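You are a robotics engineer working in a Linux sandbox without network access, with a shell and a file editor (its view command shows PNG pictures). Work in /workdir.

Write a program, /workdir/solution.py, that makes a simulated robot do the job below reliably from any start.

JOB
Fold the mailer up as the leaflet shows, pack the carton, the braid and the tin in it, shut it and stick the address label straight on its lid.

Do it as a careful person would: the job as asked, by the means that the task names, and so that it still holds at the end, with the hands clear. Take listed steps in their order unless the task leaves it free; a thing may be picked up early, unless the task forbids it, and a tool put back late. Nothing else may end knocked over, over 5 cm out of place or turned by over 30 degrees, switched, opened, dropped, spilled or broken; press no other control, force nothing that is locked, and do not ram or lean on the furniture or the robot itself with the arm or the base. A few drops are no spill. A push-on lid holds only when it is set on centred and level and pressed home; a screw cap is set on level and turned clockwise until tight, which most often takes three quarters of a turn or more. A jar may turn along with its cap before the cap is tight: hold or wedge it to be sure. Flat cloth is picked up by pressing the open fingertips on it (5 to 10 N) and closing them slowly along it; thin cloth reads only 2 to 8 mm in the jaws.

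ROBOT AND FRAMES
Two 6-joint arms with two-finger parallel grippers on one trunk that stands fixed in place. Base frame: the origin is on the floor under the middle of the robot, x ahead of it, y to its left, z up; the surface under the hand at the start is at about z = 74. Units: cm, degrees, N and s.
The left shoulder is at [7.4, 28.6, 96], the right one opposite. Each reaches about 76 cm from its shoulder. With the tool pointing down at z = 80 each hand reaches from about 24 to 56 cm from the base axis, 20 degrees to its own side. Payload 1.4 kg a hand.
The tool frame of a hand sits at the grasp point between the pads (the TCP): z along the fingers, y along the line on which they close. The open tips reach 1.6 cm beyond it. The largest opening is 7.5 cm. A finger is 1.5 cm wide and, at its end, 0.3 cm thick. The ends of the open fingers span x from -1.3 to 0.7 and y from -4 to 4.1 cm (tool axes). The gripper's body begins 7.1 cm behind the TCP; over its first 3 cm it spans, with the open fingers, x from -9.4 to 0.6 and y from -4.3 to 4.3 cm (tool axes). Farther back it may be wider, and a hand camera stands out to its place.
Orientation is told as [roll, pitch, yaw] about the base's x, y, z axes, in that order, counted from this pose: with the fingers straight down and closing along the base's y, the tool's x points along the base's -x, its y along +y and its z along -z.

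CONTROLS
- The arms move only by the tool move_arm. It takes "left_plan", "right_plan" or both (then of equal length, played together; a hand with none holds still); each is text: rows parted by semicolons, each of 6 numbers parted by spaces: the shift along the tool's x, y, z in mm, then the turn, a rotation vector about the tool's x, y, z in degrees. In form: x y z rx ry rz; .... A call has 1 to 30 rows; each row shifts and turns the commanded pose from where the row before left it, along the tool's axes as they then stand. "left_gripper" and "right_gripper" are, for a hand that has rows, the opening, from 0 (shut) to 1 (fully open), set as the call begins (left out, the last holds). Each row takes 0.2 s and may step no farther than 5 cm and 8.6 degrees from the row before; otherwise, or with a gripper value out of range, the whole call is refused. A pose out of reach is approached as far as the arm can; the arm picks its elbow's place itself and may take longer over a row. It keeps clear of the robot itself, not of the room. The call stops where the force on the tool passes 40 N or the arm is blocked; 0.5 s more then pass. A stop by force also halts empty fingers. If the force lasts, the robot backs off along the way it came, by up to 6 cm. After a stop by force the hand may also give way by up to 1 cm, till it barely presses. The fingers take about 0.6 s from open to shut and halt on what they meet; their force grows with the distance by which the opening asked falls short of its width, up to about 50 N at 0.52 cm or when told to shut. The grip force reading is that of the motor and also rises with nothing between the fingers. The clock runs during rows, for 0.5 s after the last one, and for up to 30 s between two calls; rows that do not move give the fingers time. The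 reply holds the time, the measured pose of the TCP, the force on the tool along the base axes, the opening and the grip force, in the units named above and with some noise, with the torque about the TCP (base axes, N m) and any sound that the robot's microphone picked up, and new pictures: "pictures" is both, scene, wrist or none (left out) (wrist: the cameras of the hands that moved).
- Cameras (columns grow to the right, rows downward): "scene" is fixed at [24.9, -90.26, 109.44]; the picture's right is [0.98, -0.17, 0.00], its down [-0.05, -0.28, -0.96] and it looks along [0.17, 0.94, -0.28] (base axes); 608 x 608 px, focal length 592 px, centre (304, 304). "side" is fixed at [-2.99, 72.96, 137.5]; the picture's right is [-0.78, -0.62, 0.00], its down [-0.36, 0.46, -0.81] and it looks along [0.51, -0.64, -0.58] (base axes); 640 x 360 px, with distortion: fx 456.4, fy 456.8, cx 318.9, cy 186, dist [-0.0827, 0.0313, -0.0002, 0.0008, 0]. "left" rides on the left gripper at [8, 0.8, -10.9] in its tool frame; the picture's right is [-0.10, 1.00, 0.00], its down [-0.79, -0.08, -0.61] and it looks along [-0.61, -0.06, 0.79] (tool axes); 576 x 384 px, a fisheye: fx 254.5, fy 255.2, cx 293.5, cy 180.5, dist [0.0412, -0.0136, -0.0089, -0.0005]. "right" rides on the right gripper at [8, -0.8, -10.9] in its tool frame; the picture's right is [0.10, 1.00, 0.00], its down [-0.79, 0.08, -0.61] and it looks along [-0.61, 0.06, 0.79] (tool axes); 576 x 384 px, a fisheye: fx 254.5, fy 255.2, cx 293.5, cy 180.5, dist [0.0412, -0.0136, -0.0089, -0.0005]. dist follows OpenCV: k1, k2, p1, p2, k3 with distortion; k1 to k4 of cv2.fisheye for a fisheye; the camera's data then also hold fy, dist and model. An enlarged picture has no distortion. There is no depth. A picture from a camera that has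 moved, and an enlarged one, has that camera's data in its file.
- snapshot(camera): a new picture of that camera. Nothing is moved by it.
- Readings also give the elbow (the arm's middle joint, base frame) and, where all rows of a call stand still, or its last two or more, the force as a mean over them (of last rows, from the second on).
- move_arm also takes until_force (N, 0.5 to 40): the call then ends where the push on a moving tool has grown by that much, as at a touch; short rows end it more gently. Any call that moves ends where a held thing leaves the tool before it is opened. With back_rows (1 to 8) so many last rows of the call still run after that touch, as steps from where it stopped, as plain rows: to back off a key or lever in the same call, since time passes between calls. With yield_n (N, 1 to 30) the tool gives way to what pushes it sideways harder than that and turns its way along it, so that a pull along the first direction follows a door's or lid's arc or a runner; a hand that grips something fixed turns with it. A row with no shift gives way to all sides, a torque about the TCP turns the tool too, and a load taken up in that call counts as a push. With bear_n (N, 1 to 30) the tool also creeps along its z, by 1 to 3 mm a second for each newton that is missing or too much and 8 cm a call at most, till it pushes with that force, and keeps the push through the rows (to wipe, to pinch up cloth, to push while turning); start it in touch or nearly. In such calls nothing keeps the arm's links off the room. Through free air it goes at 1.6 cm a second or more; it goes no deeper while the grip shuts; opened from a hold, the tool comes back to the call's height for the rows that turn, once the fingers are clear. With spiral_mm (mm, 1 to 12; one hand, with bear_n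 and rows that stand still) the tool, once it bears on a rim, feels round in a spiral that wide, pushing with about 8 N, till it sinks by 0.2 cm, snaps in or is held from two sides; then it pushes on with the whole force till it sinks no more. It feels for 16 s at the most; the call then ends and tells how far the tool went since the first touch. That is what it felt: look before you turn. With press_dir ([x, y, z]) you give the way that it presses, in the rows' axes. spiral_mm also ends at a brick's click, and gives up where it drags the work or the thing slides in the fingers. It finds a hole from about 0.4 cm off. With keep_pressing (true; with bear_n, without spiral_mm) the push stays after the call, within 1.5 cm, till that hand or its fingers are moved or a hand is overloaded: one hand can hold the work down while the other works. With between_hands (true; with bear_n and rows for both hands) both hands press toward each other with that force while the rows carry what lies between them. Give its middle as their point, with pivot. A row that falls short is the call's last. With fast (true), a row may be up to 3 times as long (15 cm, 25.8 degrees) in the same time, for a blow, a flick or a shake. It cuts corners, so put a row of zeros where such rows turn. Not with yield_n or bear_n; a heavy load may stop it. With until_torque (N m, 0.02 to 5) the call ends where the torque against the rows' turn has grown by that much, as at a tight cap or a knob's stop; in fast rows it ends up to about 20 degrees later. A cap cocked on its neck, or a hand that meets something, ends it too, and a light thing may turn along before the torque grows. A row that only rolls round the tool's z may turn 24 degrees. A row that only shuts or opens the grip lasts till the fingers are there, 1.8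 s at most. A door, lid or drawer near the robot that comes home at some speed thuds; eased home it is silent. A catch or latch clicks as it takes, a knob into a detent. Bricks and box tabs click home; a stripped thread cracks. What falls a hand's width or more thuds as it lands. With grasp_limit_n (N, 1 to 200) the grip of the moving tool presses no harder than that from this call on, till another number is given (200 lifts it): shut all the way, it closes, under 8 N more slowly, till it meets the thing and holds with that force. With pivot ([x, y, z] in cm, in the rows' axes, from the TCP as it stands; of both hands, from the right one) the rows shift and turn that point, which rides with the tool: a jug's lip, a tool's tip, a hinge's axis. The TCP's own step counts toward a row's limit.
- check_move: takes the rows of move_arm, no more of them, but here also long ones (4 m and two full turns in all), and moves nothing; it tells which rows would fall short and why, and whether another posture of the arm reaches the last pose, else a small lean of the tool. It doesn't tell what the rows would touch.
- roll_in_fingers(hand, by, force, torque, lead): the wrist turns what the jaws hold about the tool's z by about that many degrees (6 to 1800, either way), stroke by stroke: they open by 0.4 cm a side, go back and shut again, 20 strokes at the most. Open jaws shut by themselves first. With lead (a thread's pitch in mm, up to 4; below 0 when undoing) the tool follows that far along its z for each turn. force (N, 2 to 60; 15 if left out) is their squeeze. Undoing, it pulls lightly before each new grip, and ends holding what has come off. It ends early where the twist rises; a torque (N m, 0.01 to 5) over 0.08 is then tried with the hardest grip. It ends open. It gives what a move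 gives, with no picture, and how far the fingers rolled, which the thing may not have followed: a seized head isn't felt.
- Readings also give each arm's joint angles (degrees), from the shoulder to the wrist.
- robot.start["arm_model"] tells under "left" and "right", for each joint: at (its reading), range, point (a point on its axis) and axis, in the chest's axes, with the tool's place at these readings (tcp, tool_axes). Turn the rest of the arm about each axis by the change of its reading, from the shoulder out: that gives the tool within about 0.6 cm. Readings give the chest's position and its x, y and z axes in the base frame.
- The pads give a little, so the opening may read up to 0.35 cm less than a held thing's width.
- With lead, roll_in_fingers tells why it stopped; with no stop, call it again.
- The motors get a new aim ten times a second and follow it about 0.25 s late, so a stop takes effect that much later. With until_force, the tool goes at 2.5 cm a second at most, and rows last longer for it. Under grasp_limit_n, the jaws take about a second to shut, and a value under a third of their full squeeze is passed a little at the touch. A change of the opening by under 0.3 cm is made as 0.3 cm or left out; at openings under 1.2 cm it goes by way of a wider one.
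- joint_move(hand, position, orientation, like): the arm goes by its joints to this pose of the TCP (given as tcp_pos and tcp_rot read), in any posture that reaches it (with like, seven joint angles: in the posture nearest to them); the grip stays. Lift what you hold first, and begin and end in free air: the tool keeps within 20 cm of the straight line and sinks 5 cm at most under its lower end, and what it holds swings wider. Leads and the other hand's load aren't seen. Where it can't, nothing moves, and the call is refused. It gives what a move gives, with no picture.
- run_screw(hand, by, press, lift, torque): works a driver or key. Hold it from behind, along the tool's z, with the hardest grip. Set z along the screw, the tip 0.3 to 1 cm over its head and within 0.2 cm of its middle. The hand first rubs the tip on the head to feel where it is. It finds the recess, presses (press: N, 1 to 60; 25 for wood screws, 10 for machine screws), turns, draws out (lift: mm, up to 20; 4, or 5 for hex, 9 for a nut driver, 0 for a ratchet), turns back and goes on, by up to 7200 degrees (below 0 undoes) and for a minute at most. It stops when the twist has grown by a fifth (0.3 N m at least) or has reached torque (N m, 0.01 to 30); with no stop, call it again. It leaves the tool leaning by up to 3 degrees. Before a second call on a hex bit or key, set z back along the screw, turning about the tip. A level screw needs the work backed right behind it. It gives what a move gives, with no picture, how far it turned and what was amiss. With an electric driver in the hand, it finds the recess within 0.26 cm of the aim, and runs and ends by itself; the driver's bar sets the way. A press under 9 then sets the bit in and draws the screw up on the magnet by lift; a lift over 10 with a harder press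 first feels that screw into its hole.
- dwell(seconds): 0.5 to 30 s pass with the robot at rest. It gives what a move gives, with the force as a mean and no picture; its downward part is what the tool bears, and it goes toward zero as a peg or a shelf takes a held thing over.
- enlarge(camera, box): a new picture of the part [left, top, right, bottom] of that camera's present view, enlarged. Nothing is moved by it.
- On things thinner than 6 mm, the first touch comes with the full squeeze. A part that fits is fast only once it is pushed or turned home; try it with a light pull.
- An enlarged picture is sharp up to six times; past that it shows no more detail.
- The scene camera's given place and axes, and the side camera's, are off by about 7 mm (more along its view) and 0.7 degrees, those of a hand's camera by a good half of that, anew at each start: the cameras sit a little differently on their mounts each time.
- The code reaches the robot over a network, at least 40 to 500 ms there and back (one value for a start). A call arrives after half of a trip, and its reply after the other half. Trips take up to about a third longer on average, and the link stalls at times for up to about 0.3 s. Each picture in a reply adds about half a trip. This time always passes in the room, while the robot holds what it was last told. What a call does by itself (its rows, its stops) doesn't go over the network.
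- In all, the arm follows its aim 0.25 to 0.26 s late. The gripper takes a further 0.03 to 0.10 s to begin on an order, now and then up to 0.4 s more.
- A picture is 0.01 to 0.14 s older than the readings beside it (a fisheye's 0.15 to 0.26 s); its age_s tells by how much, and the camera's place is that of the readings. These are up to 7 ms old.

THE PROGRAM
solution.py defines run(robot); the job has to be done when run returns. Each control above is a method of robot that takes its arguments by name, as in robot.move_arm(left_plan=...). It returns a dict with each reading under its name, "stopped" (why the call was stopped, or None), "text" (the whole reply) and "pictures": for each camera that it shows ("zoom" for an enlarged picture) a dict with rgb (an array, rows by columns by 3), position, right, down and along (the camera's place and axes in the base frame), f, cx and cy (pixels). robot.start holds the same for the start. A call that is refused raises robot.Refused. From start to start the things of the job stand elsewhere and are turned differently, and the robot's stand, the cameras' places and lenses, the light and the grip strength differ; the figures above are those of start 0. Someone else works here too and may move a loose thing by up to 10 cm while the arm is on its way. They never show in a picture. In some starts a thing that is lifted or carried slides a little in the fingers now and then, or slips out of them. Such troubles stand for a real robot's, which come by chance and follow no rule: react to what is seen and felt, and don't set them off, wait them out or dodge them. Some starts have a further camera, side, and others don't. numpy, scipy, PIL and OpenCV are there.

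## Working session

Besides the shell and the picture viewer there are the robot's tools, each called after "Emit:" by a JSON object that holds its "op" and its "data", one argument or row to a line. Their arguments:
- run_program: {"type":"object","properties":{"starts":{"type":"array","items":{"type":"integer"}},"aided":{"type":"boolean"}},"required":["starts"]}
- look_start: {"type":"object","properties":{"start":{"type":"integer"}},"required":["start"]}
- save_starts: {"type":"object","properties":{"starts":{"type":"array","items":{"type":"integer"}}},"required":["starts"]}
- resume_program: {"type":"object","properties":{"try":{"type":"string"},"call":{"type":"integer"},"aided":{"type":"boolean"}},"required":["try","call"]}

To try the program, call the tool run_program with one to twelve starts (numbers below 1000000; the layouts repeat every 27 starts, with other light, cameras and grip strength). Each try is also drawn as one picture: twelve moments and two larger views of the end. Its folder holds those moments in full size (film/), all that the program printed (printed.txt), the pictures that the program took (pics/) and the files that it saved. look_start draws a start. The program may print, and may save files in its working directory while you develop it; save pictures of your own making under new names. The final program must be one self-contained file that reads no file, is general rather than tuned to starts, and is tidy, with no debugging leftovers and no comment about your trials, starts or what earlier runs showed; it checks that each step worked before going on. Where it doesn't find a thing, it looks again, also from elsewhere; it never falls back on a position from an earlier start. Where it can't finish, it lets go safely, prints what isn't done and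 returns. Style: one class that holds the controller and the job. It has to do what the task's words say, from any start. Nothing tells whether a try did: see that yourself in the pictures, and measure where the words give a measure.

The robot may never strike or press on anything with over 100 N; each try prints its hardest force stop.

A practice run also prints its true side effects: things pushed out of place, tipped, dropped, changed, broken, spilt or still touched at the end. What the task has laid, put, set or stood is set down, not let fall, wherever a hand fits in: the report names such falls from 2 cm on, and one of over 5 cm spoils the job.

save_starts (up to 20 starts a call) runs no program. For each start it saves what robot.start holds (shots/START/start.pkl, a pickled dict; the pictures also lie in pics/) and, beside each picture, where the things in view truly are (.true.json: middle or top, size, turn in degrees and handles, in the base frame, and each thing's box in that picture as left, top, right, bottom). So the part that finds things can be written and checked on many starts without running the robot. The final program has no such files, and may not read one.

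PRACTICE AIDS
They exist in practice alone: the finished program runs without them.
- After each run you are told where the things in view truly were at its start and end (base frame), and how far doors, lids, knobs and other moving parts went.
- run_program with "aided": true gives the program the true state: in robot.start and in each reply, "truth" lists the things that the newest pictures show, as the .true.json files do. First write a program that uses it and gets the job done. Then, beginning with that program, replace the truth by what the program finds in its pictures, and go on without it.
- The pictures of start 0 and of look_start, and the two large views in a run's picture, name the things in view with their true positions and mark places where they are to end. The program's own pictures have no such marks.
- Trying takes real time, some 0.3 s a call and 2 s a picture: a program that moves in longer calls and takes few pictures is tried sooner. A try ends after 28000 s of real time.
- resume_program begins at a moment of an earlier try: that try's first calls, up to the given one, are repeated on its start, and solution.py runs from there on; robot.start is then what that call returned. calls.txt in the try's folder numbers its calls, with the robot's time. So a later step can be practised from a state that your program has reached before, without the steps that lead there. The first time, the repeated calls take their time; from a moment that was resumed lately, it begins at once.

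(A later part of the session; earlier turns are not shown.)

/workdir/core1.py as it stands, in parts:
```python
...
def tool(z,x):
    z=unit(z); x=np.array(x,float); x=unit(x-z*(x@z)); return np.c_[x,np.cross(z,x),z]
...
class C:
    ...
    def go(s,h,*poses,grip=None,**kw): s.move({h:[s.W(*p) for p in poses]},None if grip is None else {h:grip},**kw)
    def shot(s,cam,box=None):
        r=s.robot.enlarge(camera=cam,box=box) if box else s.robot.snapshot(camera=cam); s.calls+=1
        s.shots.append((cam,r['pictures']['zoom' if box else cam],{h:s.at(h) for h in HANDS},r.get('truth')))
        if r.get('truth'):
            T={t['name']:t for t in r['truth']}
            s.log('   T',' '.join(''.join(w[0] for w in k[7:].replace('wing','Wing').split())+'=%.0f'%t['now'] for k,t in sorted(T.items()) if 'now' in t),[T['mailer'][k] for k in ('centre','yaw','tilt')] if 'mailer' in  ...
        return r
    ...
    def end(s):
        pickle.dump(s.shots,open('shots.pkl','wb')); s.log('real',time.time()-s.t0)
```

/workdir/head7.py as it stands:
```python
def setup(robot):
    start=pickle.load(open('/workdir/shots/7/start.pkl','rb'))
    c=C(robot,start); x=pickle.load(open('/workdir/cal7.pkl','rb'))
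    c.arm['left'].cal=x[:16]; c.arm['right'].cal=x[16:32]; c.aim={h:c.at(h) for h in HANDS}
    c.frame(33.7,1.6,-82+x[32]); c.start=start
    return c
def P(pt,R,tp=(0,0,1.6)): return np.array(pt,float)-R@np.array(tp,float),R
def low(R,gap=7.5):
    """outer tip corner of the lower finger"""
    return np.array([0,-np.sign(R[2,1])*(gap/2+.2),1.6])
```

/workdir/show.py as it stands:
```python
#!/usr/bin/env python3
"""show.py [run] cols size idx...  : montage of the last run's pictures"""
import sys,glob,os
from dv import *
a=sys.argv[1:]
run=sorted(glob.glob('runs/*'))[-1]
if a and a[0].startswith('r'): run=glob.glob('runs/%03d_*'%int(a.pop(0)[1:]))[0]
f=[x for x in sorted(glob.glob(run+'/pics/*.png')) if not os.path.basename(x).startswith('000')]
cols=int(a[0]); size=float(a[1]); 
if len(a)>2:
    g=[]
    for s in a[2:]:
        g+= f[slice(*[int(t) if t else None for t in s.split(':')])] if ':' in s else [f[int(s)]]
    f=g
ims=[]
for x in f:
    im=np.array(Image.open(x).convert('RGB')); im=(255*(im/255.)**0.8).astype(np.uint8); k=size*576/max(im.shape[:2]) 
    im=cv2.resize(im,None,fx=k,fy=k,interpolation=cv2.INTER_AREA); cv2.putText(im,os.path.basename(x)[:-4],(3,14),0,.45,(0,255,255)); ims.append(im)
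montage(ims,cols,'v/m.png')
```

Emit:
{"op": "run_program", "data": {
  "starts": [7],
  "aided": true
}}

```text
start 7: the program ran to its end; ended at 46 s after 43 calls; force stops 0; side effects: parcel is still touched; parcel left side is still touched; picture: runs/011_start7/film.png
truly, at the start (base frame, cm): mailer middle [33.7, 1.6, 74.1], turned -82.0 degrees; carton middle [42.6, -32.0, 75.2], turned 92.0 degrees; mailer inside top [34.1, 1.6, 74.3], turned -82.0 degrees; braid middle [34.4, -31.8, 75.2], turned 85.0 degrees; tin middle [26.1, -31.6, 75.2], turned 97.0 degrees; address label middle [36.9, 37.2, 81.5], turned -68.0 degrees; mailer front wall middle [25.0, 0.4, 74.1], turned to -0.0 degrees (shut 90.0, open 0.0); mailer left front ear middle [23.7, 11.6, 74.1], turned to -0.0 degrees (shut 90.0, open 0.0); mailer left outer wall middle [32.0, 14.5, 74.1], turned to -0.0 degrees (shut 90.0, open 0.0); mailer left wall top middle [31.5, 18.4, 74.1], turned to 0.0 degrees (shut 90.0, open 0.0); mailer right front ear middle [26.6, -10.7, 74.1], turned to -0.0 degrees (shut 90.0, open 0.0); mailer right wall top middle [36.0, -15.3, 74.1], turned to 0.0 degrees (shut 90.0, open 0.0); mailer right inner wall middle [36.5, -19.1, 74.1], turned to 0.0 degrees (shut 90.0, open 0.0); mailer back wall middle [42.5, 2.7, 74.1], turned to -0.0 degrees (shut 90.0, open 0.0); mailer right outer wall middle [35.4, -11.3, 74.1], turned to -0.0 degrees (shut 90.0, open 0.0); mailer left back ear middle [40.8, 13.9, 74.1], turned to 0.0 degrees (shut 90.0, open 0.0)
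truly, at the end (base frame, cm): mailer middle [33.3, 1.8, 74.1], turned -85.0 degrees; carton middle [42.6, -32.0, 75.2], turned 92.0 degrees; mailer inside top [33.7, 1.9, 74.3], turned -85.0 degrees; braid middle [34.4, -31.8, 75.2], turned 85.0 degrees; tin middle [26.1, -31.6, 75.2], turned 97.0 degrees; address label middle [36.9, 37.2, 81.5], turned -68.0 degrees; mailer left front ear middle [23.6, 12.3, 74.2], turned to 0.0 degrees (shut 90.0, open 0.0); mailer left outer wall middle [32.1, 14.8, 74.1], turned to -0.0 degrees (shut 90.0, open 0.0); mailer front wall middle [24.6, 1.0, 74.2], turned to 0.0 degrees (shut 90.0, open 0.0); mailer right front ear middle [25.7, -10.2, 74.2], turned to -0.0 degrees (shut 90.0, open 0.0); mailer left wall top middle [31.7, 18.7, 74.1], turned to 0.1 degrees (shut 90.0, open 0.0); mailer right outer wall middle [34.5, -11.1, 74.2], turned to -0.0 degrees (shut 90.0, open 0.0); mailer right wall top middle [34.9, -15.1, 74.2], turned to 0.0 degrees (shut 90.0, open 0.0); mailer left back ear middle [40.9, 13.9, 74.2], turned to 0.0 degrees (shut 90.0, open 0.0); mailer right inner wall middle [35.2, -18.9, 74.2], turned to -0.0 degrees (shut 90.0, open 0.0); mailer left inner wall middle [31.3, 22.6, 74.2], turned to 0.0 degrees (shut 90.0, open 0.0)
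truly, parts that move: mailer front wall turns from 90 (shut) to 0 (open) degrees: -0 at the start, -0 to -0 on the way, 0 at the end; mailer left front ear turns from 90 (shut) to 0 (open) degrees: -0 at the start, -0 to -0 on the way, 0 at the end; mailer left outer wall turns from 90 (shut) to 0 (open) degrees: -0 at the start, -0 to -0 on the way, -0 at the end; mailer left wall top turns from 90 (shut) to 0 (open) degrees: 0 at the start, 0 to 0.1 on the way, 0.1 at the end; mailer right front ear turns from 90 (shut) to 0 (open) degrees: -0 at the start, -0 to 1.3 on the way, -0 at the end; mailer right wall top turns from 90 (shut) to 0 (open) degrees: 0 at the start, 0 to 0 on the way, 0 at the end; mailer right inner wall turns from 90 (shut) to 0 (open) degrees: 0 at the start, 0 to 0 on the way, -0 at the end; mailer back wall turns from 90 (shut) to 0 (open) degrees: -0 at the start, -0 to -0 on the way, -0 at the end
```

```bash
cd /workdir; cat $(ls -d runs/* | tail -1)/log.txt | cut -c1-200; python3 show.py 3 0.7
```

```text
1 l t 1.8 aim [-3.  -4.   7.6] err [0.05 0.12 0.22] rot [ 0.3 -0.1 -0.3] F [-0. -0.  2.] g 7.5  
2 l t 3.0 aim [-3.  -4.   1.2] err [0.23 0.13 0.62] rot [ 0.2 -0.2 -0.3] F [-1.  0. 14.] g 7.49  
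3 r t 5.2 aim [14.82 -9.    7.6 ] err [ 0.05 -0.06  0.24] rot [-0.  -0.3 -0.3] F [-1. -0.  2.] g 0.0  
4 r t 7.0 aim [14.82 -9.    1.5 ] err [0.12 0.15 0.05] rot [-0.1 -0.2 -0.3] F [ 0. -0.  5.] g 0.0  
5 r t 8.5 aim [13.62 -9.    1.5 ] err [0.98 0.02 0.04] rot [ 0.  -2.2  0.4] F [ 9.  0. 15.] g 0.0  
6 r t 9.9 aim [13.02 -9.    1.5 ] err [1.48 0.01 0.05] rot [ 0.2 -3.6  0.8] F [ 9.  1. 14.] g 0.0  
   T bw=-0 fw=0 lbe=0 lfe=0 low=0 lwt=-0 rfe=0 riw=-0 row=0 rwt=-0 [[33.7, 1.6, 74.1], -82.0, 0]
8 r t 11.4 aim [13.02 -9.    1.9 ] err [ 0.89 -0.15 -0.22] rot [ 0.  -2.3  0.5] F [ 3. -0.  1.] g 0.0  
   T bw=-0 fw=0 lbe=0 lfe=0 low=0 lwt=-0 rfe=0 riw=-0 row=0 rwt=0 [[33.7, 1.6, 74.1], -83.0, 0]
10 r t 12.8 aim [13.02 -9.    2.3 ] err [ 0.6  -0.17 -0.24] rot [-0.  -1.4  0.4] F [-0.  1. -3.] g 0.0  
   T bw=-0 fw=0 lbe=0 lfe=0 low=0 lwt=-0 rfe=1 riw=-0 row=0 rwt=0 [[33.7, 1.6, 74.1], -83.0, 0]
12 r t 14.1 aim [15.22 -9.    7.6 ] err [ 0.16  0.17 -0.22] rot [-0.1 -0.3 -0.2] F [-1. -0. -2.] g 0.0  
13 r t 15.2 aim [15.23 -9.    7.49] err [0.11 0.08 0.02] rot [ 0.2 -0.2 -0.4] F [-1.  0.  1.] g 0.0  
14 r t 17.0 aim [15.23 -9.    1.39] err [ 0.03 -0.01  0.18] rot [ 0.1 -0.2  0. ] F [1. 1. 2.] g 0.0  
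15 r t 18.5 aim [14.03 -9.    1.39] err [ 0.41 -0.03  0.03] rot [ 0.3 -0.7  0.3] F [6. 1. 5.] g 0.0  
16 r t 19.9 aim [13.43 -9.    1.39] err [ 0.86 -0.11  0.03] rot [ 0.2 -2.   0.3] F [15.  1. 15.] g 0.0  
   T bw=-0 fw=0 lbe=0 lfe=0 low=0 lwt=-0 rfe=0 riw=-0 row=0 rwt=-0 [[33.7, 1.6, 74.1], -83.0, 0]
18 r t 21.4 aim [13.43 -9.    1.79] err [ 0.86 -0.07 -0.31] rot [ 0.4 -2.4  0.4] F [10.  1.  4.] g 0.0  
   T bw=-0 fw=0 lbe=0 lfe=0 low=0 lwt=-0 rfe=0 riw=-0 row=0 rwt=-0 [[33.7, 1.6, 74.1], -83.0, 0]
20 r t 22.8 aim [13.43 -9.    2.19] err [ 0.16  0.07 -0.03] rot [ 0.3 -0.6  0.4] F [ 1.  2. -3.] g 0.0  
   T bw=-0 fw=0 lbe=0 lfe=0 low=0 lwt=0 rfe=0 riw=-0 row=0 rwt=0 [[33.6, 1.6, 74.1], -83.0, 0]
22 r t 24.1 aim [15.63 -9.    7.49] err [0.02 0.12 0.09] rot [-0.1 -0.3 -0.2] F [-1.  2. -2.] g 0.0  
23 l t 25.9 aim [-7.  -4.   1.2] err [ 0.04 -0.    0.65] rot [-0.2 -0.2 -0. ] F [ 1. -0. 14.] g 7.49  
24 r t 26.9 aim [11.98 -9.    9.36] err [-0.1   0.14  0.08] rot [0.2 0.3 0.2] F [ 1.  0. -2.] g 7.47  
25 r t 28.6 aim [11.98 -9.    3.26] err [-0.18  0.09  0.19] rot [0.2 0.3 0.2] F [ 0. -1.  3.] g 7.47  
26 r t 30.2 aim [10.78 -9.    3.26] err [ 0.15 -0.12  0.12] rot [0.  0.1 0.3] F [ 2. -0.  2.] g 7.47  
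27 r t 31.6 aim [10.18 -9.    3.26] err [ 0.55 -0.14  0.03] rot [-0.4 -1.5 -0. ] F [ 7. -2. 10.] g 7.49  
   T fw=0 lbe=0 lfe=0 liw=0 low=-0 lwt=0 rfe=0 riw=-0 row=-0 rwt=0 [[33.6, 1.6, 74.2], -83.0, 0]
29 r t 33.1 aim [10.18 -9.    3.66] err [ 0.55 -0.13 -0.24] rot [-0.1 -1.6  0.1] F [ 2.  3. -2.] g 7.49  
   T fw=0 lbe=0 lfe=0 liw=0 low=0 lwt=0 rfe=1 riw=-0 row=-0 rwt=0 [[33.6, 1.6, 74.2], -83.0, 0]
31 r t 34.5 aim [10.18 -9.    4.06] err [ 0.31 -0.07 -0.18] rot [-0.  -0.7  0.2] F [ 1.  1. -2.] g 7.47  
   T fw=0 lbe=0 lfe=0 liw=0 low=-0 lwt=0 rfe=1 riw=-0 row=-0 rwt=0 [[33.6, 1.6, 74.2], -83.0, 0]
33 r t 35.8 aim [12.38 -9.    9.36] err [0.13 0.04 0.  ] rot [ 0.  -0.6  0. ] F [ 0.  2. -3.] g 7.47  
34 r t 37.0 aim [13.29 -9.   10.05] err [-0.03  0.04  0.12] rot [-0.2 -0.5 -0. ] F [-1. -4. -0.] g 7.47  
35 r t 38.8 aim [13.29 -9.    3.95] err [-0.13 -0.01  0.04] rot [ 0.2 -0.5  0.1] F [1. 1. 4.] g 7.47  
36 r t 40.3 aim [12.09 -9.    3.95] err [ 0.04 -0.01  0.03] rot [-0.2 -0.8 -0.4] F [4. 0. 6.] g 7.47  
37 r t 41.7 aim [11.49 -9.    3.95] err [ 0.18 -0.27  0.05] rot [-1.  -0.6 -0.5] F [7. 1. 6.] g 7.47  
   T fw=0 lbe=0 lfe=0 liw=0 low=-0 lwt=0 rfe=0 riw=0 row=0 rwt=0 [[33.3, 1.8, 74.1], -85.0, 0]
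39 r t 43.2 aim [11.49 -9.    4.35] err [ 0.12 -0.2  -0.3 ] rot [-0.6 -1.2 -0.3] F [ 4.  3. -1.] g 7.49  
   T fw=0 lbe=0 lfe=0 liw=0 low=-0 lwt=0 rfe=0 riw=0 row=0 rwt=0 [[33.3, 1.8, 74.1], -85.0, 0]
41 r t 44.6 aim [11.49 -9.    4.75] err [ 0.05  0.03 -0.31] rot [ 0.3 -0.7 -0.1] F [ 0.  2. -2.] g 7.47  
   T fw=0 lbe=0 lfe=0 liw=0 low=-0 lwt=0 rfe=-0 riw=0 row=-0 rwt=0 [[33.3, 1.8, 74.1], -85.0, 0]
43 r t 45.9 aim [13.69 -9.   10.05] err [ 0.1   0.11 -0.34] rot [-0.2 -0.6 -0.1] F [-1.  2. -3.] g 7.47  
real 79.72325873374939
```

View /workdir/v/m.png

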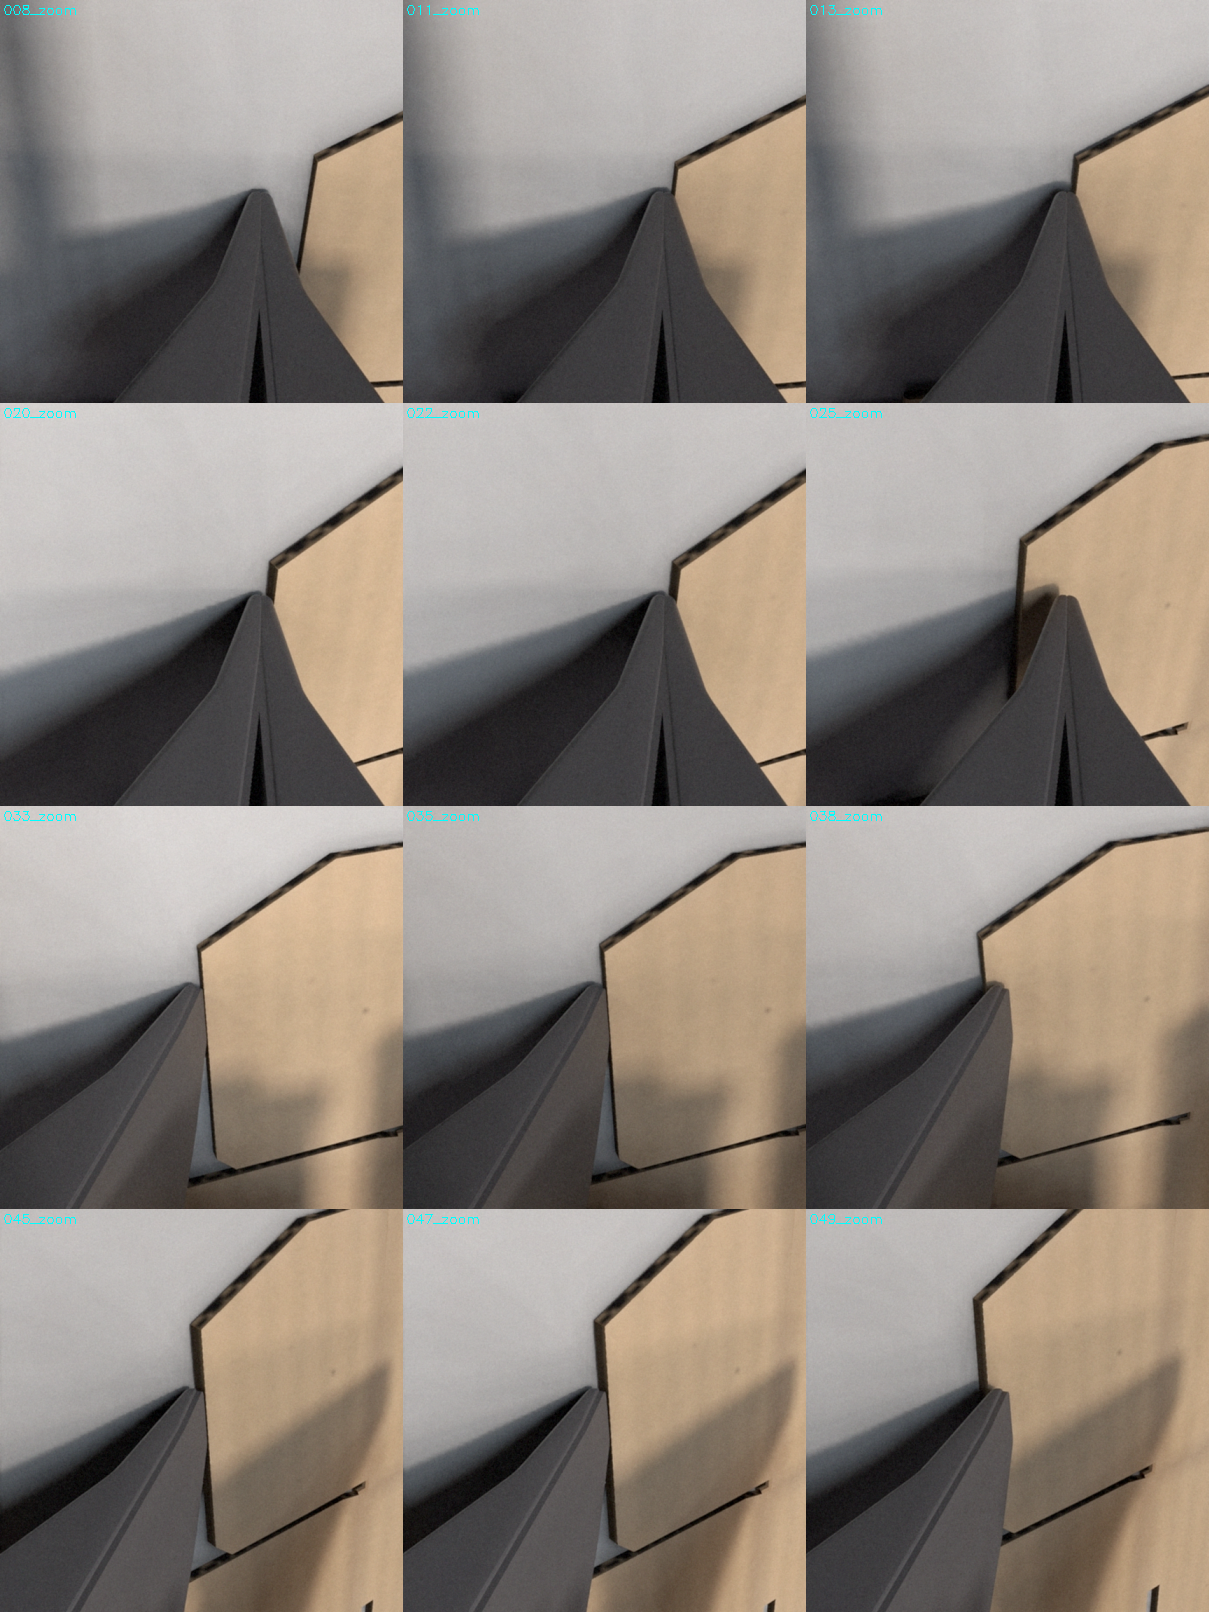

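```bash
cd /workdir; sed -i "s/'=%.0f'%t\['now'\] for k,t in sorted(T.items()) if 'now' in t)/'=%.1f'%t['now'] for k,t in sorted(T.items()) if abs(t.get('now',0))>.15)/" core1.py
cat core1.py head7.py - > solution.py <<'E'
def run(robot):
    c=setup(robot)
    Rd=tool([0,0,-1],[0,-1,0])
    c.go('left',P([-8,-8.5,6],Rd))
    c.go('left',P([-8,-8.5,-1],Rd))
    for tilt,gap,v in ((8,7.5,-8.5),(20,7.5,-8.5),(40,7.5,-8.5)):
        t=np.radians(tilt)
        R=tool([-np.sin(t),0,-np.cos(t)],[0,-1,0]); tp=low(R,gap)
        c.go('right',P([14.4,v,4],R,tp),grip=gap/7.5)
        c.go('right',P([14.4,v,1],R,tp),P([14.4,v,.05],R,tp),hold=3)
        c.go('right',P([13.4,v,.05],R,tp),P([12.4,v,.2],R,tp),hold=2,step=.5)
        box=[170,110,290,190] if gap else [215,110,335,190]
        c.shot('right',box)
        for u,z in ((12.1,.6),(11.9,1.0),(11.7,1.6)):
            c.go('right',P([u,v,z],R,tp),hold=2,step=.15)
            c.shot('right',box)
        c.go('right',P([15,v,2],R,tp),P([15,v,4],R,tp))
    c.end()
E
```

```text
(no output)
```

Emit:
{"op": "run_program", "data": {
  "starts": [7],
  "aided": true
}}

```text
start 7: the program ran to its end; ended at 39 s after 35 calls; force stops 0; side effects: parcel front is still touched; parcel left front ear is still touched; picture: runs/012_start7/film.png
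truly, at the start (base frame, cm): mailer middle [33.7, 1.6, 74.1], turned -82.0 degrees; carton middle [42.6, -32.0, 75.2], turned 92.0 degrees; mailer inside top [34.1, 1.6, 74.3], turned -82.0 degrees; braid middle [34.4, -31.8, 75.2], turned 85.0 degrees; tin middle [26.1, -31.6, 75.2], turned 97.0 degrees; address label middle [36.9, 37.2, 81.5], turned -68.0 degrees; mailer front wall middle [25.0, 0.4, 74.1], turned to -0.0 degrees (shut 90.0, open 0.0); mailer left front ear middle [23.7, 11.6, 74.1], turned to -0.0 degrees (shut 90.0, open 0.0); mailer left outer wall middle [32.0, 14.5, 74.1], turned to -0.0 degrees (shut 90.0, open 0.0); mailer left wall top middle [31.5, 18.4, 74.1], turned to 0.0 degrees (shut 90.0, open 0.0); mailer right front ear middle [26.6, -10.7, 74.1], turned to -0.0 degrees (shut 90.0, open 0.0); mailer right wall top middle [36.0, -15.3, 74.1], turned to 0.0 degrees (shut 90.0, open 0.0); mailer right inner wall middle [36.5, -19.1, 74.1], turned to 0.0 degrees (shut 90.0, open 0.0); mailer back wall middle [42.5, 2.7, 74.1], turned to -0.0 degrees (shut 90.0, open 0.0); mailer right outer wall middle [35.4, -11.3, 74.1], turned to -0.0 degrees (shut 90.0, open 0.0); mailer left back ear middle [40.8, 13.9, 74.1], turned to 0.0 degrees (shut 90.0, open 0.0)
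truly, at the end (base frame, cm): mailer middle [33.7, 1.6, 74.2], turned -82.0 degrees; carton middle [42.6, -32.0, 75.2], turned 92.0 degrees; mailer inside top [34.1, 1.6, 74.3], turned -82.0 degrees; braid middle [34.4, -31.8, 75.2], turned 85.0 degrees; tin middle [26.1, -31.6, 75.2], turned 97.0 degrees; address label middle [36.9, 37.2, 81.5], turned -68.0 degrees; mailer left front ear middle [23.7, 11.6, 74.1], turned to -0.0 degrees (shut 90.0, open 0.0); mailer right front ear middle [26.6, -10.8, 74.3], turned to 2.6 degrees (shut 90.0, open 0.0); mailer front wall middle [25.0, 0.4, 74.1], turned to -0.0 degrees (shut 90.0, open 0.0); mailer left outer wall middle [32.0, 14.4, 74.2], turned to 0.0 degrees (shut 90.0, open 0.0); mailer right outer wall middle [35.4, -11.3, 74.2], turned to -0.0 degrees (shut 90.0, open 0.0); mailer left wall top middle [31.5, 18.4, 74.2], turned to -0.0 degrees (shut 90.0, open 0.0); mailer right wall top middle [36.0, -15.3, 74.2], turned to -0.0 degrees (shut 90.0, open 0.0); mailer right inner wall middle [36.5, -19.1, 74.2], turned to -0.0 degrees (shut 90.0, open 0.0); mailer left inner wall middle [31.0, 22.3, 74.2], turned to -0.0 degrees (shut 90.0, open 0.0); mailer left back ear middle [40.8, 13.9, 74.2], turned to 0.0 degrees (shut 90.0, open 0.0)
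truly, parts that move: mailer front wall turns from 90 (shut) to 0 (open) degrees: -0 at the start, -0 to -0 on the way, -0 at the end; mailer left front ear turns from 90 (shut) to 0 (open) degrees: -0 at the start, -0 to -0 on the way, -0 at the end; mailer left outer wall turns from 90 (shut) to 0 (open) degrees: -0 at the start, -0 to -0 on the way, 0 at the end; mailer left wall top turns from 90 (shut) to 0 (open) degrees: 0 at the start, 0 to 0 on the way, -0 at the end; mailer right front ear turns from 90 (shut) to 0 (open) degrees: -0 at the start, -0 to 16.6 on the way, 2.6 at the end; mailer right wall top turns from 90 (shut) to 0 (open) degrees: 0 at the start, 0 to 0 on the way, -0 at the end; mailer right inner wall turns from 90 (shut) to 0 (open) degrees: 0 at the start, 0 to 0 on the way, -0 at the end; mailer back wall turns from 90 (shut) to 0 (open) degrees: -0 at the start, -0 to -0 on the way, -0 at the end
```

```bash
cd /workdir; cat $(ls -d runs/* | tail -1)/log.txt | cut -c1-200; python3 show.py 4 0.55
```

```text
1 l t 2.0 aim [-8.  -8.5  7.6] err [-0.23  0.35  0.07] rot [ 0.2  0.1 -0.3] F [ 0. -0.  2.] g 7.5  
2 l t 3.2 aim [-8.  -8.5  0.6] err [0.07 0.3  1.26] rot [-0.   0.1 -0.4] F [-5.  4. 21.] g 7.45  ["left hand out of reach, approached as far as the arm can: row 3 (row 3: the arm would meet the robot'
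3 r t 5.4 aim [10.71 -8.5   6.13] err [0.16 0.01 0.23] rot [ 0.2 -0.4  0.2] F [0. 0. 2.] g 7.5  
4 r t 7.0 aim [10.71 -8.5   2.18] err [ 0.13  0.1  -0.09] rot [ 0.3 -0.4  0.2] F [ 2. -2.  4.] g 7.5  
5 r t 9.0 aim [ 8.71 -8.5   2.33] err [ 0.99  0.   -0.15] rot [ 0.3 -2.3  0.8] F [ 4. -2.  1.] g 7.5  
   T rfe=1.7 [[33.7, 1.6, 74.2], -82.0, 0]
7 r t 10.8 aim [ 8.41 -8.5   2.73] err [ 1.22 -0.   -0.3 ] rot [ 0.3 -2.9  1. ] F [ 4. -0. -2.] g 7.5  
   T rfe=4.7 [[33.7, 1.6, 74.2], -82.0, 0]
9 r t 12.5 aim [ 8.21 -8.5   3.13] err [ 1.36 -0.05 -0.33] rot [ 0.5 -3.4  1.1] F [ 6.  1. -2.] g 7.5  
   T rfe=9.7 [[33.7, 1.6, 74.2], -82.0, 0]
11 r t 14.6 aim [ 8.01 -8.5   3.73] err [ 1.43 -0.08 -0.37] rot [ 0.4 -3.6  1.2] F [ 5.  1. -3.] g 7.5  
   T rfe=16.6 [[33.7, 1.6, 74.2], -82.0, 0]
13 r t 15.9 aim [11.31 -8.5   6.13] err [ 0.16  0.18 -0.22] rot [-0.  -0.2 -0.2] F [-1. -0. -2.] g 7.5  
14 r t 16.8 aim [11.24 -8.5   6.85] err [ 0.15  0.07 -0.1 ] rot [-0.2 -0.3 -0.4] F [-1.  3. -2.] g 7.5  
15 r t 18.4 aim [11.24 -8.5   2.9 ] err [0.1  0.12 0.14] rot [ 0.  -0.2 -0.4] F [1. 1. 1.] g 7.5  
16 r t 20.4 aim [ 9.24 -8.5   3.05] err [ 0.98 -0.   -0.21] rot [ 0.4 -2.8  0.4] F [ 5. -3.  1.] g 7.5  
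   T rfe=1.0 [[33.7, 1.6, 74.2], -82.0, 0]
18 r t 22.3 aim [ 8.94 -8.5   3.45] err [ 1.23 -0.02 -0.39] rot [ 0.6 -3.2  0.6] F [ 5.  2. -2.] g 7.5  
   T rfe=3.7 [[33.7, 1.6, 74.2], -82.0, 0]
20 r t 23.9 aim [ 8.74 -8.5   3.85] err [ 1.38 -0.08 -0.47] rot [ 0.7 -3.7  0.7] F [ 6.  1. -3.] g 7.5  
   T rfe=7.7 [[33.7, 1.6, 74.2], -82.0, 0]
22 r t 26.0 aim [ 8.54 -8.5   4.45] err [ 1.44 -0.02 -0.47] rot [ 0.3 -3.9  0.7] F [ 6.  1. -3.] g 7.5  
   T rfe=15.0 [[33.7, 1.6, 74.2], -82.0, 0]
24 r t 27.3 aim [11.84 -8.5   6.85] err [0.12 0.23 0.08] rot [-0.2 -0.6 -0.4] F [-2.  1. -2.] g 7.5  
25 r t 28.5 aim [12.4  -8.5   7.76] err [0.11 0.16 0.22] rot [-0.1 -0.2 -0.2] F [-1.  3. -1.] g 7.5  
26 r t 30.0 aim [12.4  -8.5   3.81] err [0.01 0.13 0.16] rot [-0.3 -0.3 -0.1] F [ 1. -2.  1.] g 7.5  
27 r t 32.0 aim [10.4  -8.5   3.96] err [ 0.99  0.05 -0.26] rot [-0.3 -2.8 -0.4] F [11.  1.  9.] g 7.5  
   T rfe=0.9 [[33.7, 1.6, 74.2], -82.0, 0]
29 r t 33.9 aim [10.1  -8.5   4.36] err [ 1.2   0.04 -0.69] rot [ 0.1 -3.8 -0.3] F [11.  1.  4.] g 7.5  
   T rfe=0.9 [[33.7, 1.6, 74.2], -82.0, 0]
31 r t 35.6 aim [ 9.9  -8.5   4.76] err [ 1.33  0.05 -1.02] rot [ 0.4 -4.6 -0.1] F [ 9. -0. -2.] g 7.5  
   T rfe=1.3 [[33.7, 1.6, 74.2], -82.0, 0]
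33 r t 37.6 aim [ 9.7  -8.5   5.36] err [ 1.44  0.03 -1.07] rot [ 0.4 -5.  -0.1] F [ 8. -0. -2.] g 7.5  
   T rfe=8.6 [[33.7, 1.6, 74.2], -82.0, 0]
35 r t 38.9 aim [13.   -8.5   7.76] err [ 0.14  0.13 -0.17] rot [-0.2 -0.2 -0.3] F [ 1.  2. -3.] g 7.5  
real 85.78913903236389
```

View /workdir/v/m.png

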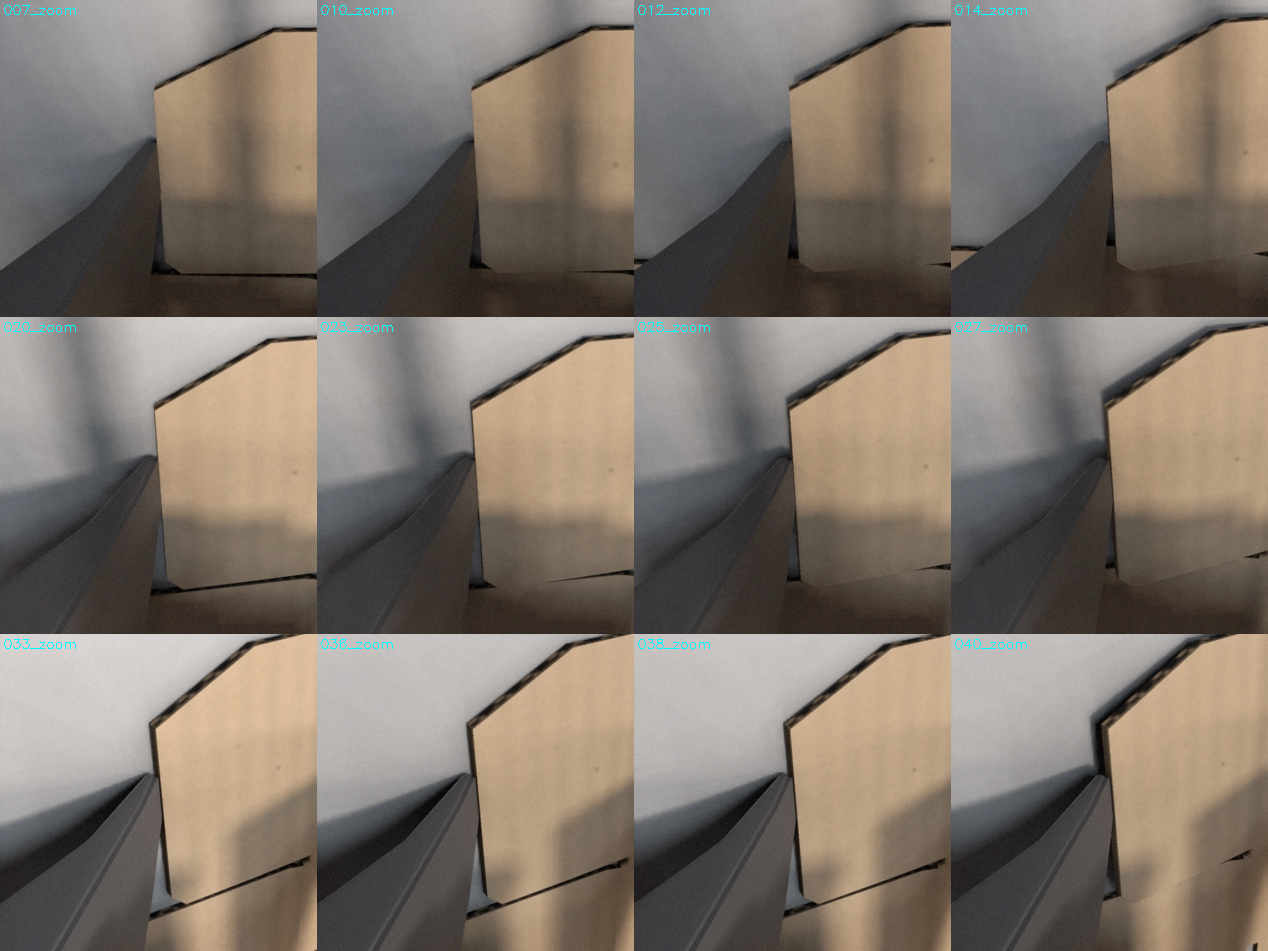

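```bash
cd /workdir
cat core1.py head7.py - > solution.py <<'E'
def run(robot):
    c=setup(robot)
    Rd=tool([0,0,-1],[0,-1,0])
    c.go('left',P([-8,-7,6],Rd))
    c.go('left',P([-8,-7,-.8],Rd))
    t=np.radians(15); v=-8.5
    R=tool([-np.sin(t),0,-np.cos(t)],[0,-1,0]); tp=low(R,7.5); tp[1]*=3.75/3.95
    def arc(a,r): return P([9+r*np.cos(np.radians(a)),v,.15+r*np.sin(np.radians(a))],R,tp)
    c.go('right',P([14.4,v,4],R,tp))
    c.go('right',P([14.4,v,1],R,tp),P([14.4,v,.1],R,tp),hold=3)
    c.go('right',P([13.4,v,.1],R,tp),P([12.4,v,.25],R,tp),*[arc(a,3.4) for a in range(10,51,10)],step=.3)
    c.shot('right')
    c.go('right',arc(15,3.8)); c.shot('right')
    for top in (75,100,130,160):
        c.go('right',*[arc(a,3.4) for a in range(40,top+1,15)],hold=2,step=1.5); c.shot('right')
        c.go('right',*[arc(a,3.6) for a in range(top,20,-25)],arc(15,3.8)); c.shot('right')
    robot.dwell(seconds=10); c.shot('right')
    c.end()
E
```

```text
(no output)
```

Emit:
{"op": "run_program", "data": {
  "starts": [7],
  "aided": true
}}

```text
start 7: the program ran to its end; ended at 38 s after 26 calls; force stops 0; side effects: parcel front is still touched; parcel left front ear is still touched; picture: runs/013_start7/film.png
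truly, at the start (base frame, cm): mailer middle [33.7, 1.6, 74.1], turned -82.0 degrees; carton middle [42.6, -32.0, 75.2], turned 92.0 degrees; mailer inside top [34.1, 1.6, 74.3], turned -82.0 degrees; braid middle [34.4, -31.8, 75.2], turned 85.0 degrees; tin middle [26.1, -31.6, 75.2], turned 97.0 degrees; address label middle [36.9, 37.2, 81.5], turned -68.0 degrees; mailer front wall middle [25.0, 0.4, 74.1], turned to -0.0 degrees (shut 90.0, open 0.0); mailer left front ear middle [23.7, 11.6, 74.1], turned to -0.0 degrees (shut 90.0, open 0.0); mailer left outer wall middle [32.0, 14.5, 74.1], turned to -0.0 degrees (shut 90.0, open 0.0); mailer left wall top middle [31.5, 18.4, 74.1], turned to 0.0 degrees (shut 90.0, open 0.0); mailer right front ear middle [26.6, -10.7, 74.1], turned to -0.0 degrees (shut 90.0, open 0.0); mailer right wall top middle [36.0, -15.3, 74.1], turned to 0.0 degrees (shut 90.0, open 0.0); mailer right inner wall middle [36.5, -19.1, 74.1], turned to 0.0 degrees (shut 90.0, open 0.0); mailer back wall middle [42.5, 2.7, 74.1], turned to -0.0 degrees (shut 90.0, open 0.0); mailer right outer wall middle [35.4, -11.3, 74.1], turned to -0.0 degrees (shut 90.0, open 0.0); mailer left back ear middle [40.8, 13.9, 74.1], turned to 0.0 degrees (shut 90.0, open 0.0)
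truly, at the end (base frame, cm): mailer middle [33.7, 1.5, 74.2], turned -82.0 degrees; carton middle [42.6, -32.0, 75.2], turned 92.0 degrees; mailer inside top [34.1, 1.6, 74.3], turned -82.0 degrees; braid middle [34.4, -31.8, 75.2], turned 85.0 degrees; tin middle [26.1, -31.6, 75.2], turned 97.0 degrees; address label middle [36.9, 37.2, 81.5], turned -68.0 degrees; mailer left front ear middle [23.6, 11.6, 74.1], turned to -0.0 degrees (shut 90.0, open 0.0); mailer front wall middle [25.0, 0.4, 74.1], turned to 0.0 degrees (shut 90.0, open 0.0); mailer left outer wall middle [32.0, 14.4, 74.2], turned to 0.0 degrees (shut 90.0, open 0.0); mailer right front ear middle [26.6, -10.8, 74.2], turned to 0.0 degrees (shut 90.0, open 0.0); mailer left wall top middle [31.5, 18.4, 74.2], turned to -0.0 degrees (shut 90.0, open 0.0); mailer right outer wall middle [35.4, -11.4, 74.2], turned to -0.0 degrees (shut 90.0, open 0.0); mailer left inner wall middle [31.0, 22.2, 74.2], turned to -0.0 degrees (shut 90.0, open 0.0); mailer left back ear middle [40.8, 13.8, 74.2], turned to -0.0 degrees (shut 90.0, open 0.0); mailer right wall top middle [35.9, -15.3, 74.2], turned to -0.0 degrees (shut 90.0, open 0.0); mailer back wall middle [42.4, 2.7, 74.2], turned to -0.0 degrees (shut 90.0, open 0.0)
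truly, parts that move: mailer front wall turns from 90 (shut) to 0 (open) degrees: -0 at the start, -0 to -0 on the way, 0 at the end; mailer left front ear turns from 90 (shut) to 0 (open) degrees: -0 at the start, -0 to -0 on the way, -0 at the end; mailer left outer wall turns from 90 (shut) to 0 (open) degrees: -0 at the start, -0 to -0 on the way, 0 at the end; mailer left wall top turns from 90 (shut) to 0 (open) degrees: 0 at the start, 0 to 0 on the way, -0 at the end; mailer right front ear turns from 90 (shut) to 0 (open) degrees: -0 at the start, -0 to -0 on the way, 0 at the end; mailer right wall top turns from 90 (shut) to 0 (open) degrees: 0 at the start, 0 to 0 on the way, -0 at the end; mailer right inner wall turns from 90 (shut) to 0 (open) degrees: 0 at the start, 0 to 0 on the way, -0 at the end; mailer back wall turns from 90 (shut) to 0 (open) degrees: -0 at the start, -0 to -0 on the way, -0 at the end
```

```bash
cd /workdir; cat $(ls -d runs/* | tail -1)/log.txt | cut -c1-150; python3 show.py 4 0.6
```

```text
1 l t 2.0 aim [-8.  -7.   7.6] err [-0.13  0.29  0.09] rot [ 0.2  0.  -0.3] F [0. 0. 2.] g 7.5  
2 l t 3.2 aim [-8.  -7.   0.8] err [-0.01  0.07  0.83] rot [-0.5  0.3 -0.3] F [-6.  4. 29.] g 7.47  
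3 r t 5.4 aim [11.19 -8.5   6.52] err [0.14 0.01 0.22] rot [ 0.2 -0.2  0. ] F [ 1. -2.  2.] g 7.5  
4 r t 7.0 aim [11.19 -8.5   2.62] err [ 0.1   0.1  -0.03] rot [ 0.1 -0.2  0. ] F [0. 1. 2.] g 7.5  
5 r t 11.2 aim [ 7.98 -8.5   5.27] err [ 0.09  0.1  -0.07] rot [ 0.2 -0.2  0.1] F [ 1.  0. -2.] g 7.5  
   T  [[33.7, 1.6, 74.2], -82.0, 0]
7 r t 12.1 aim [ 9.46 -8.5   3.65] err [0.02 0.02 0.13] rot [ 0.1 -0.1 -0.2] F [-0.  0.  2.] g 7.5  
   T  [[33.7, 1.6, 74.2], -82.0, 0]
9 r t 13.9 aim [ 6.95 -8.5   5.86] err [ 0.08 -0.1  -0.13] rot [0.1 0.4 0.1] F [ 1. -0. -2.] g 7.5  
   T  [[33.7, 1.6, 74.2], -82.0, 0]
11 r t 15.4 aim [ 9.46 -8.5   3.65] err [ 0.06  0.03 -0.04] rot [ 0.1 -0.1 -0.3] F [ 0. -0.  2.] g 7.5  
   T  [[33.7, 1.6, 74.2], -82.0, 0]
13 r t 17.6 aim [ 5.2  -8.5   6.01] err [-0.11  0.02  0.1 ] rot [0.1 0.4 0.4] F [ 2. -3.  0.] g 7.5  
   T  [[33.7, 1.6, 74.2], -82.0, 0]
15 r t 19.3 aim [ 9.46 -8.5   3.65] err [-0.05  0.    0.07] rot [ 0.1 -0.2 -0.2] F [-1. -0.  2.] g 7.5  
   T  [[33.7, 1.5, 74.2], -82.0, 0]
17 r t 22.0 aim [ 3.61 -8.5   5.27] err [-0.01 -0.01  0.12] rot [-0.2  0.3  0.4] F [ 3. -2.  2.] g 7.5  
   T  [[33.7, 1.5, 74.2], -82.0, 0]
19 r t 23.9 aim [ 9.46 -8.5   3.65] err [-0.04  0.07  0.09] rot [-0.1 -0.2 -0.2] F [-2. -0.  3.] g 7.5  
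   T  [[33.7, 1.5, 74.2], -82.0, 0]
21 r t 26.6 aim [ 2.6  -8.5   3.83] err [ 0.31 -0.09  0.7 ] rot [-0.2  0.5  0.2] F [ 3. -2.  2.] g 7.5  ['right hand out of reach, approached as far a
   T  [[33.7, 1.5, 74.2], -82.0, 0]
23 r t 27.4 aim [ 9.46 -8.5   3.65] err [-6.56 -0.09  0.88] rot [-0.2  0.5  0.2] F [ 2. -2.  1.] g 7.5  ['right hand out of reach, approached as far a
   T  [[33.7, 1.5, 74.2], -82.0, 0]
   T  [[33.7, 1.5, 74.2], -82.0, 0]
real 76.8999240398407
```

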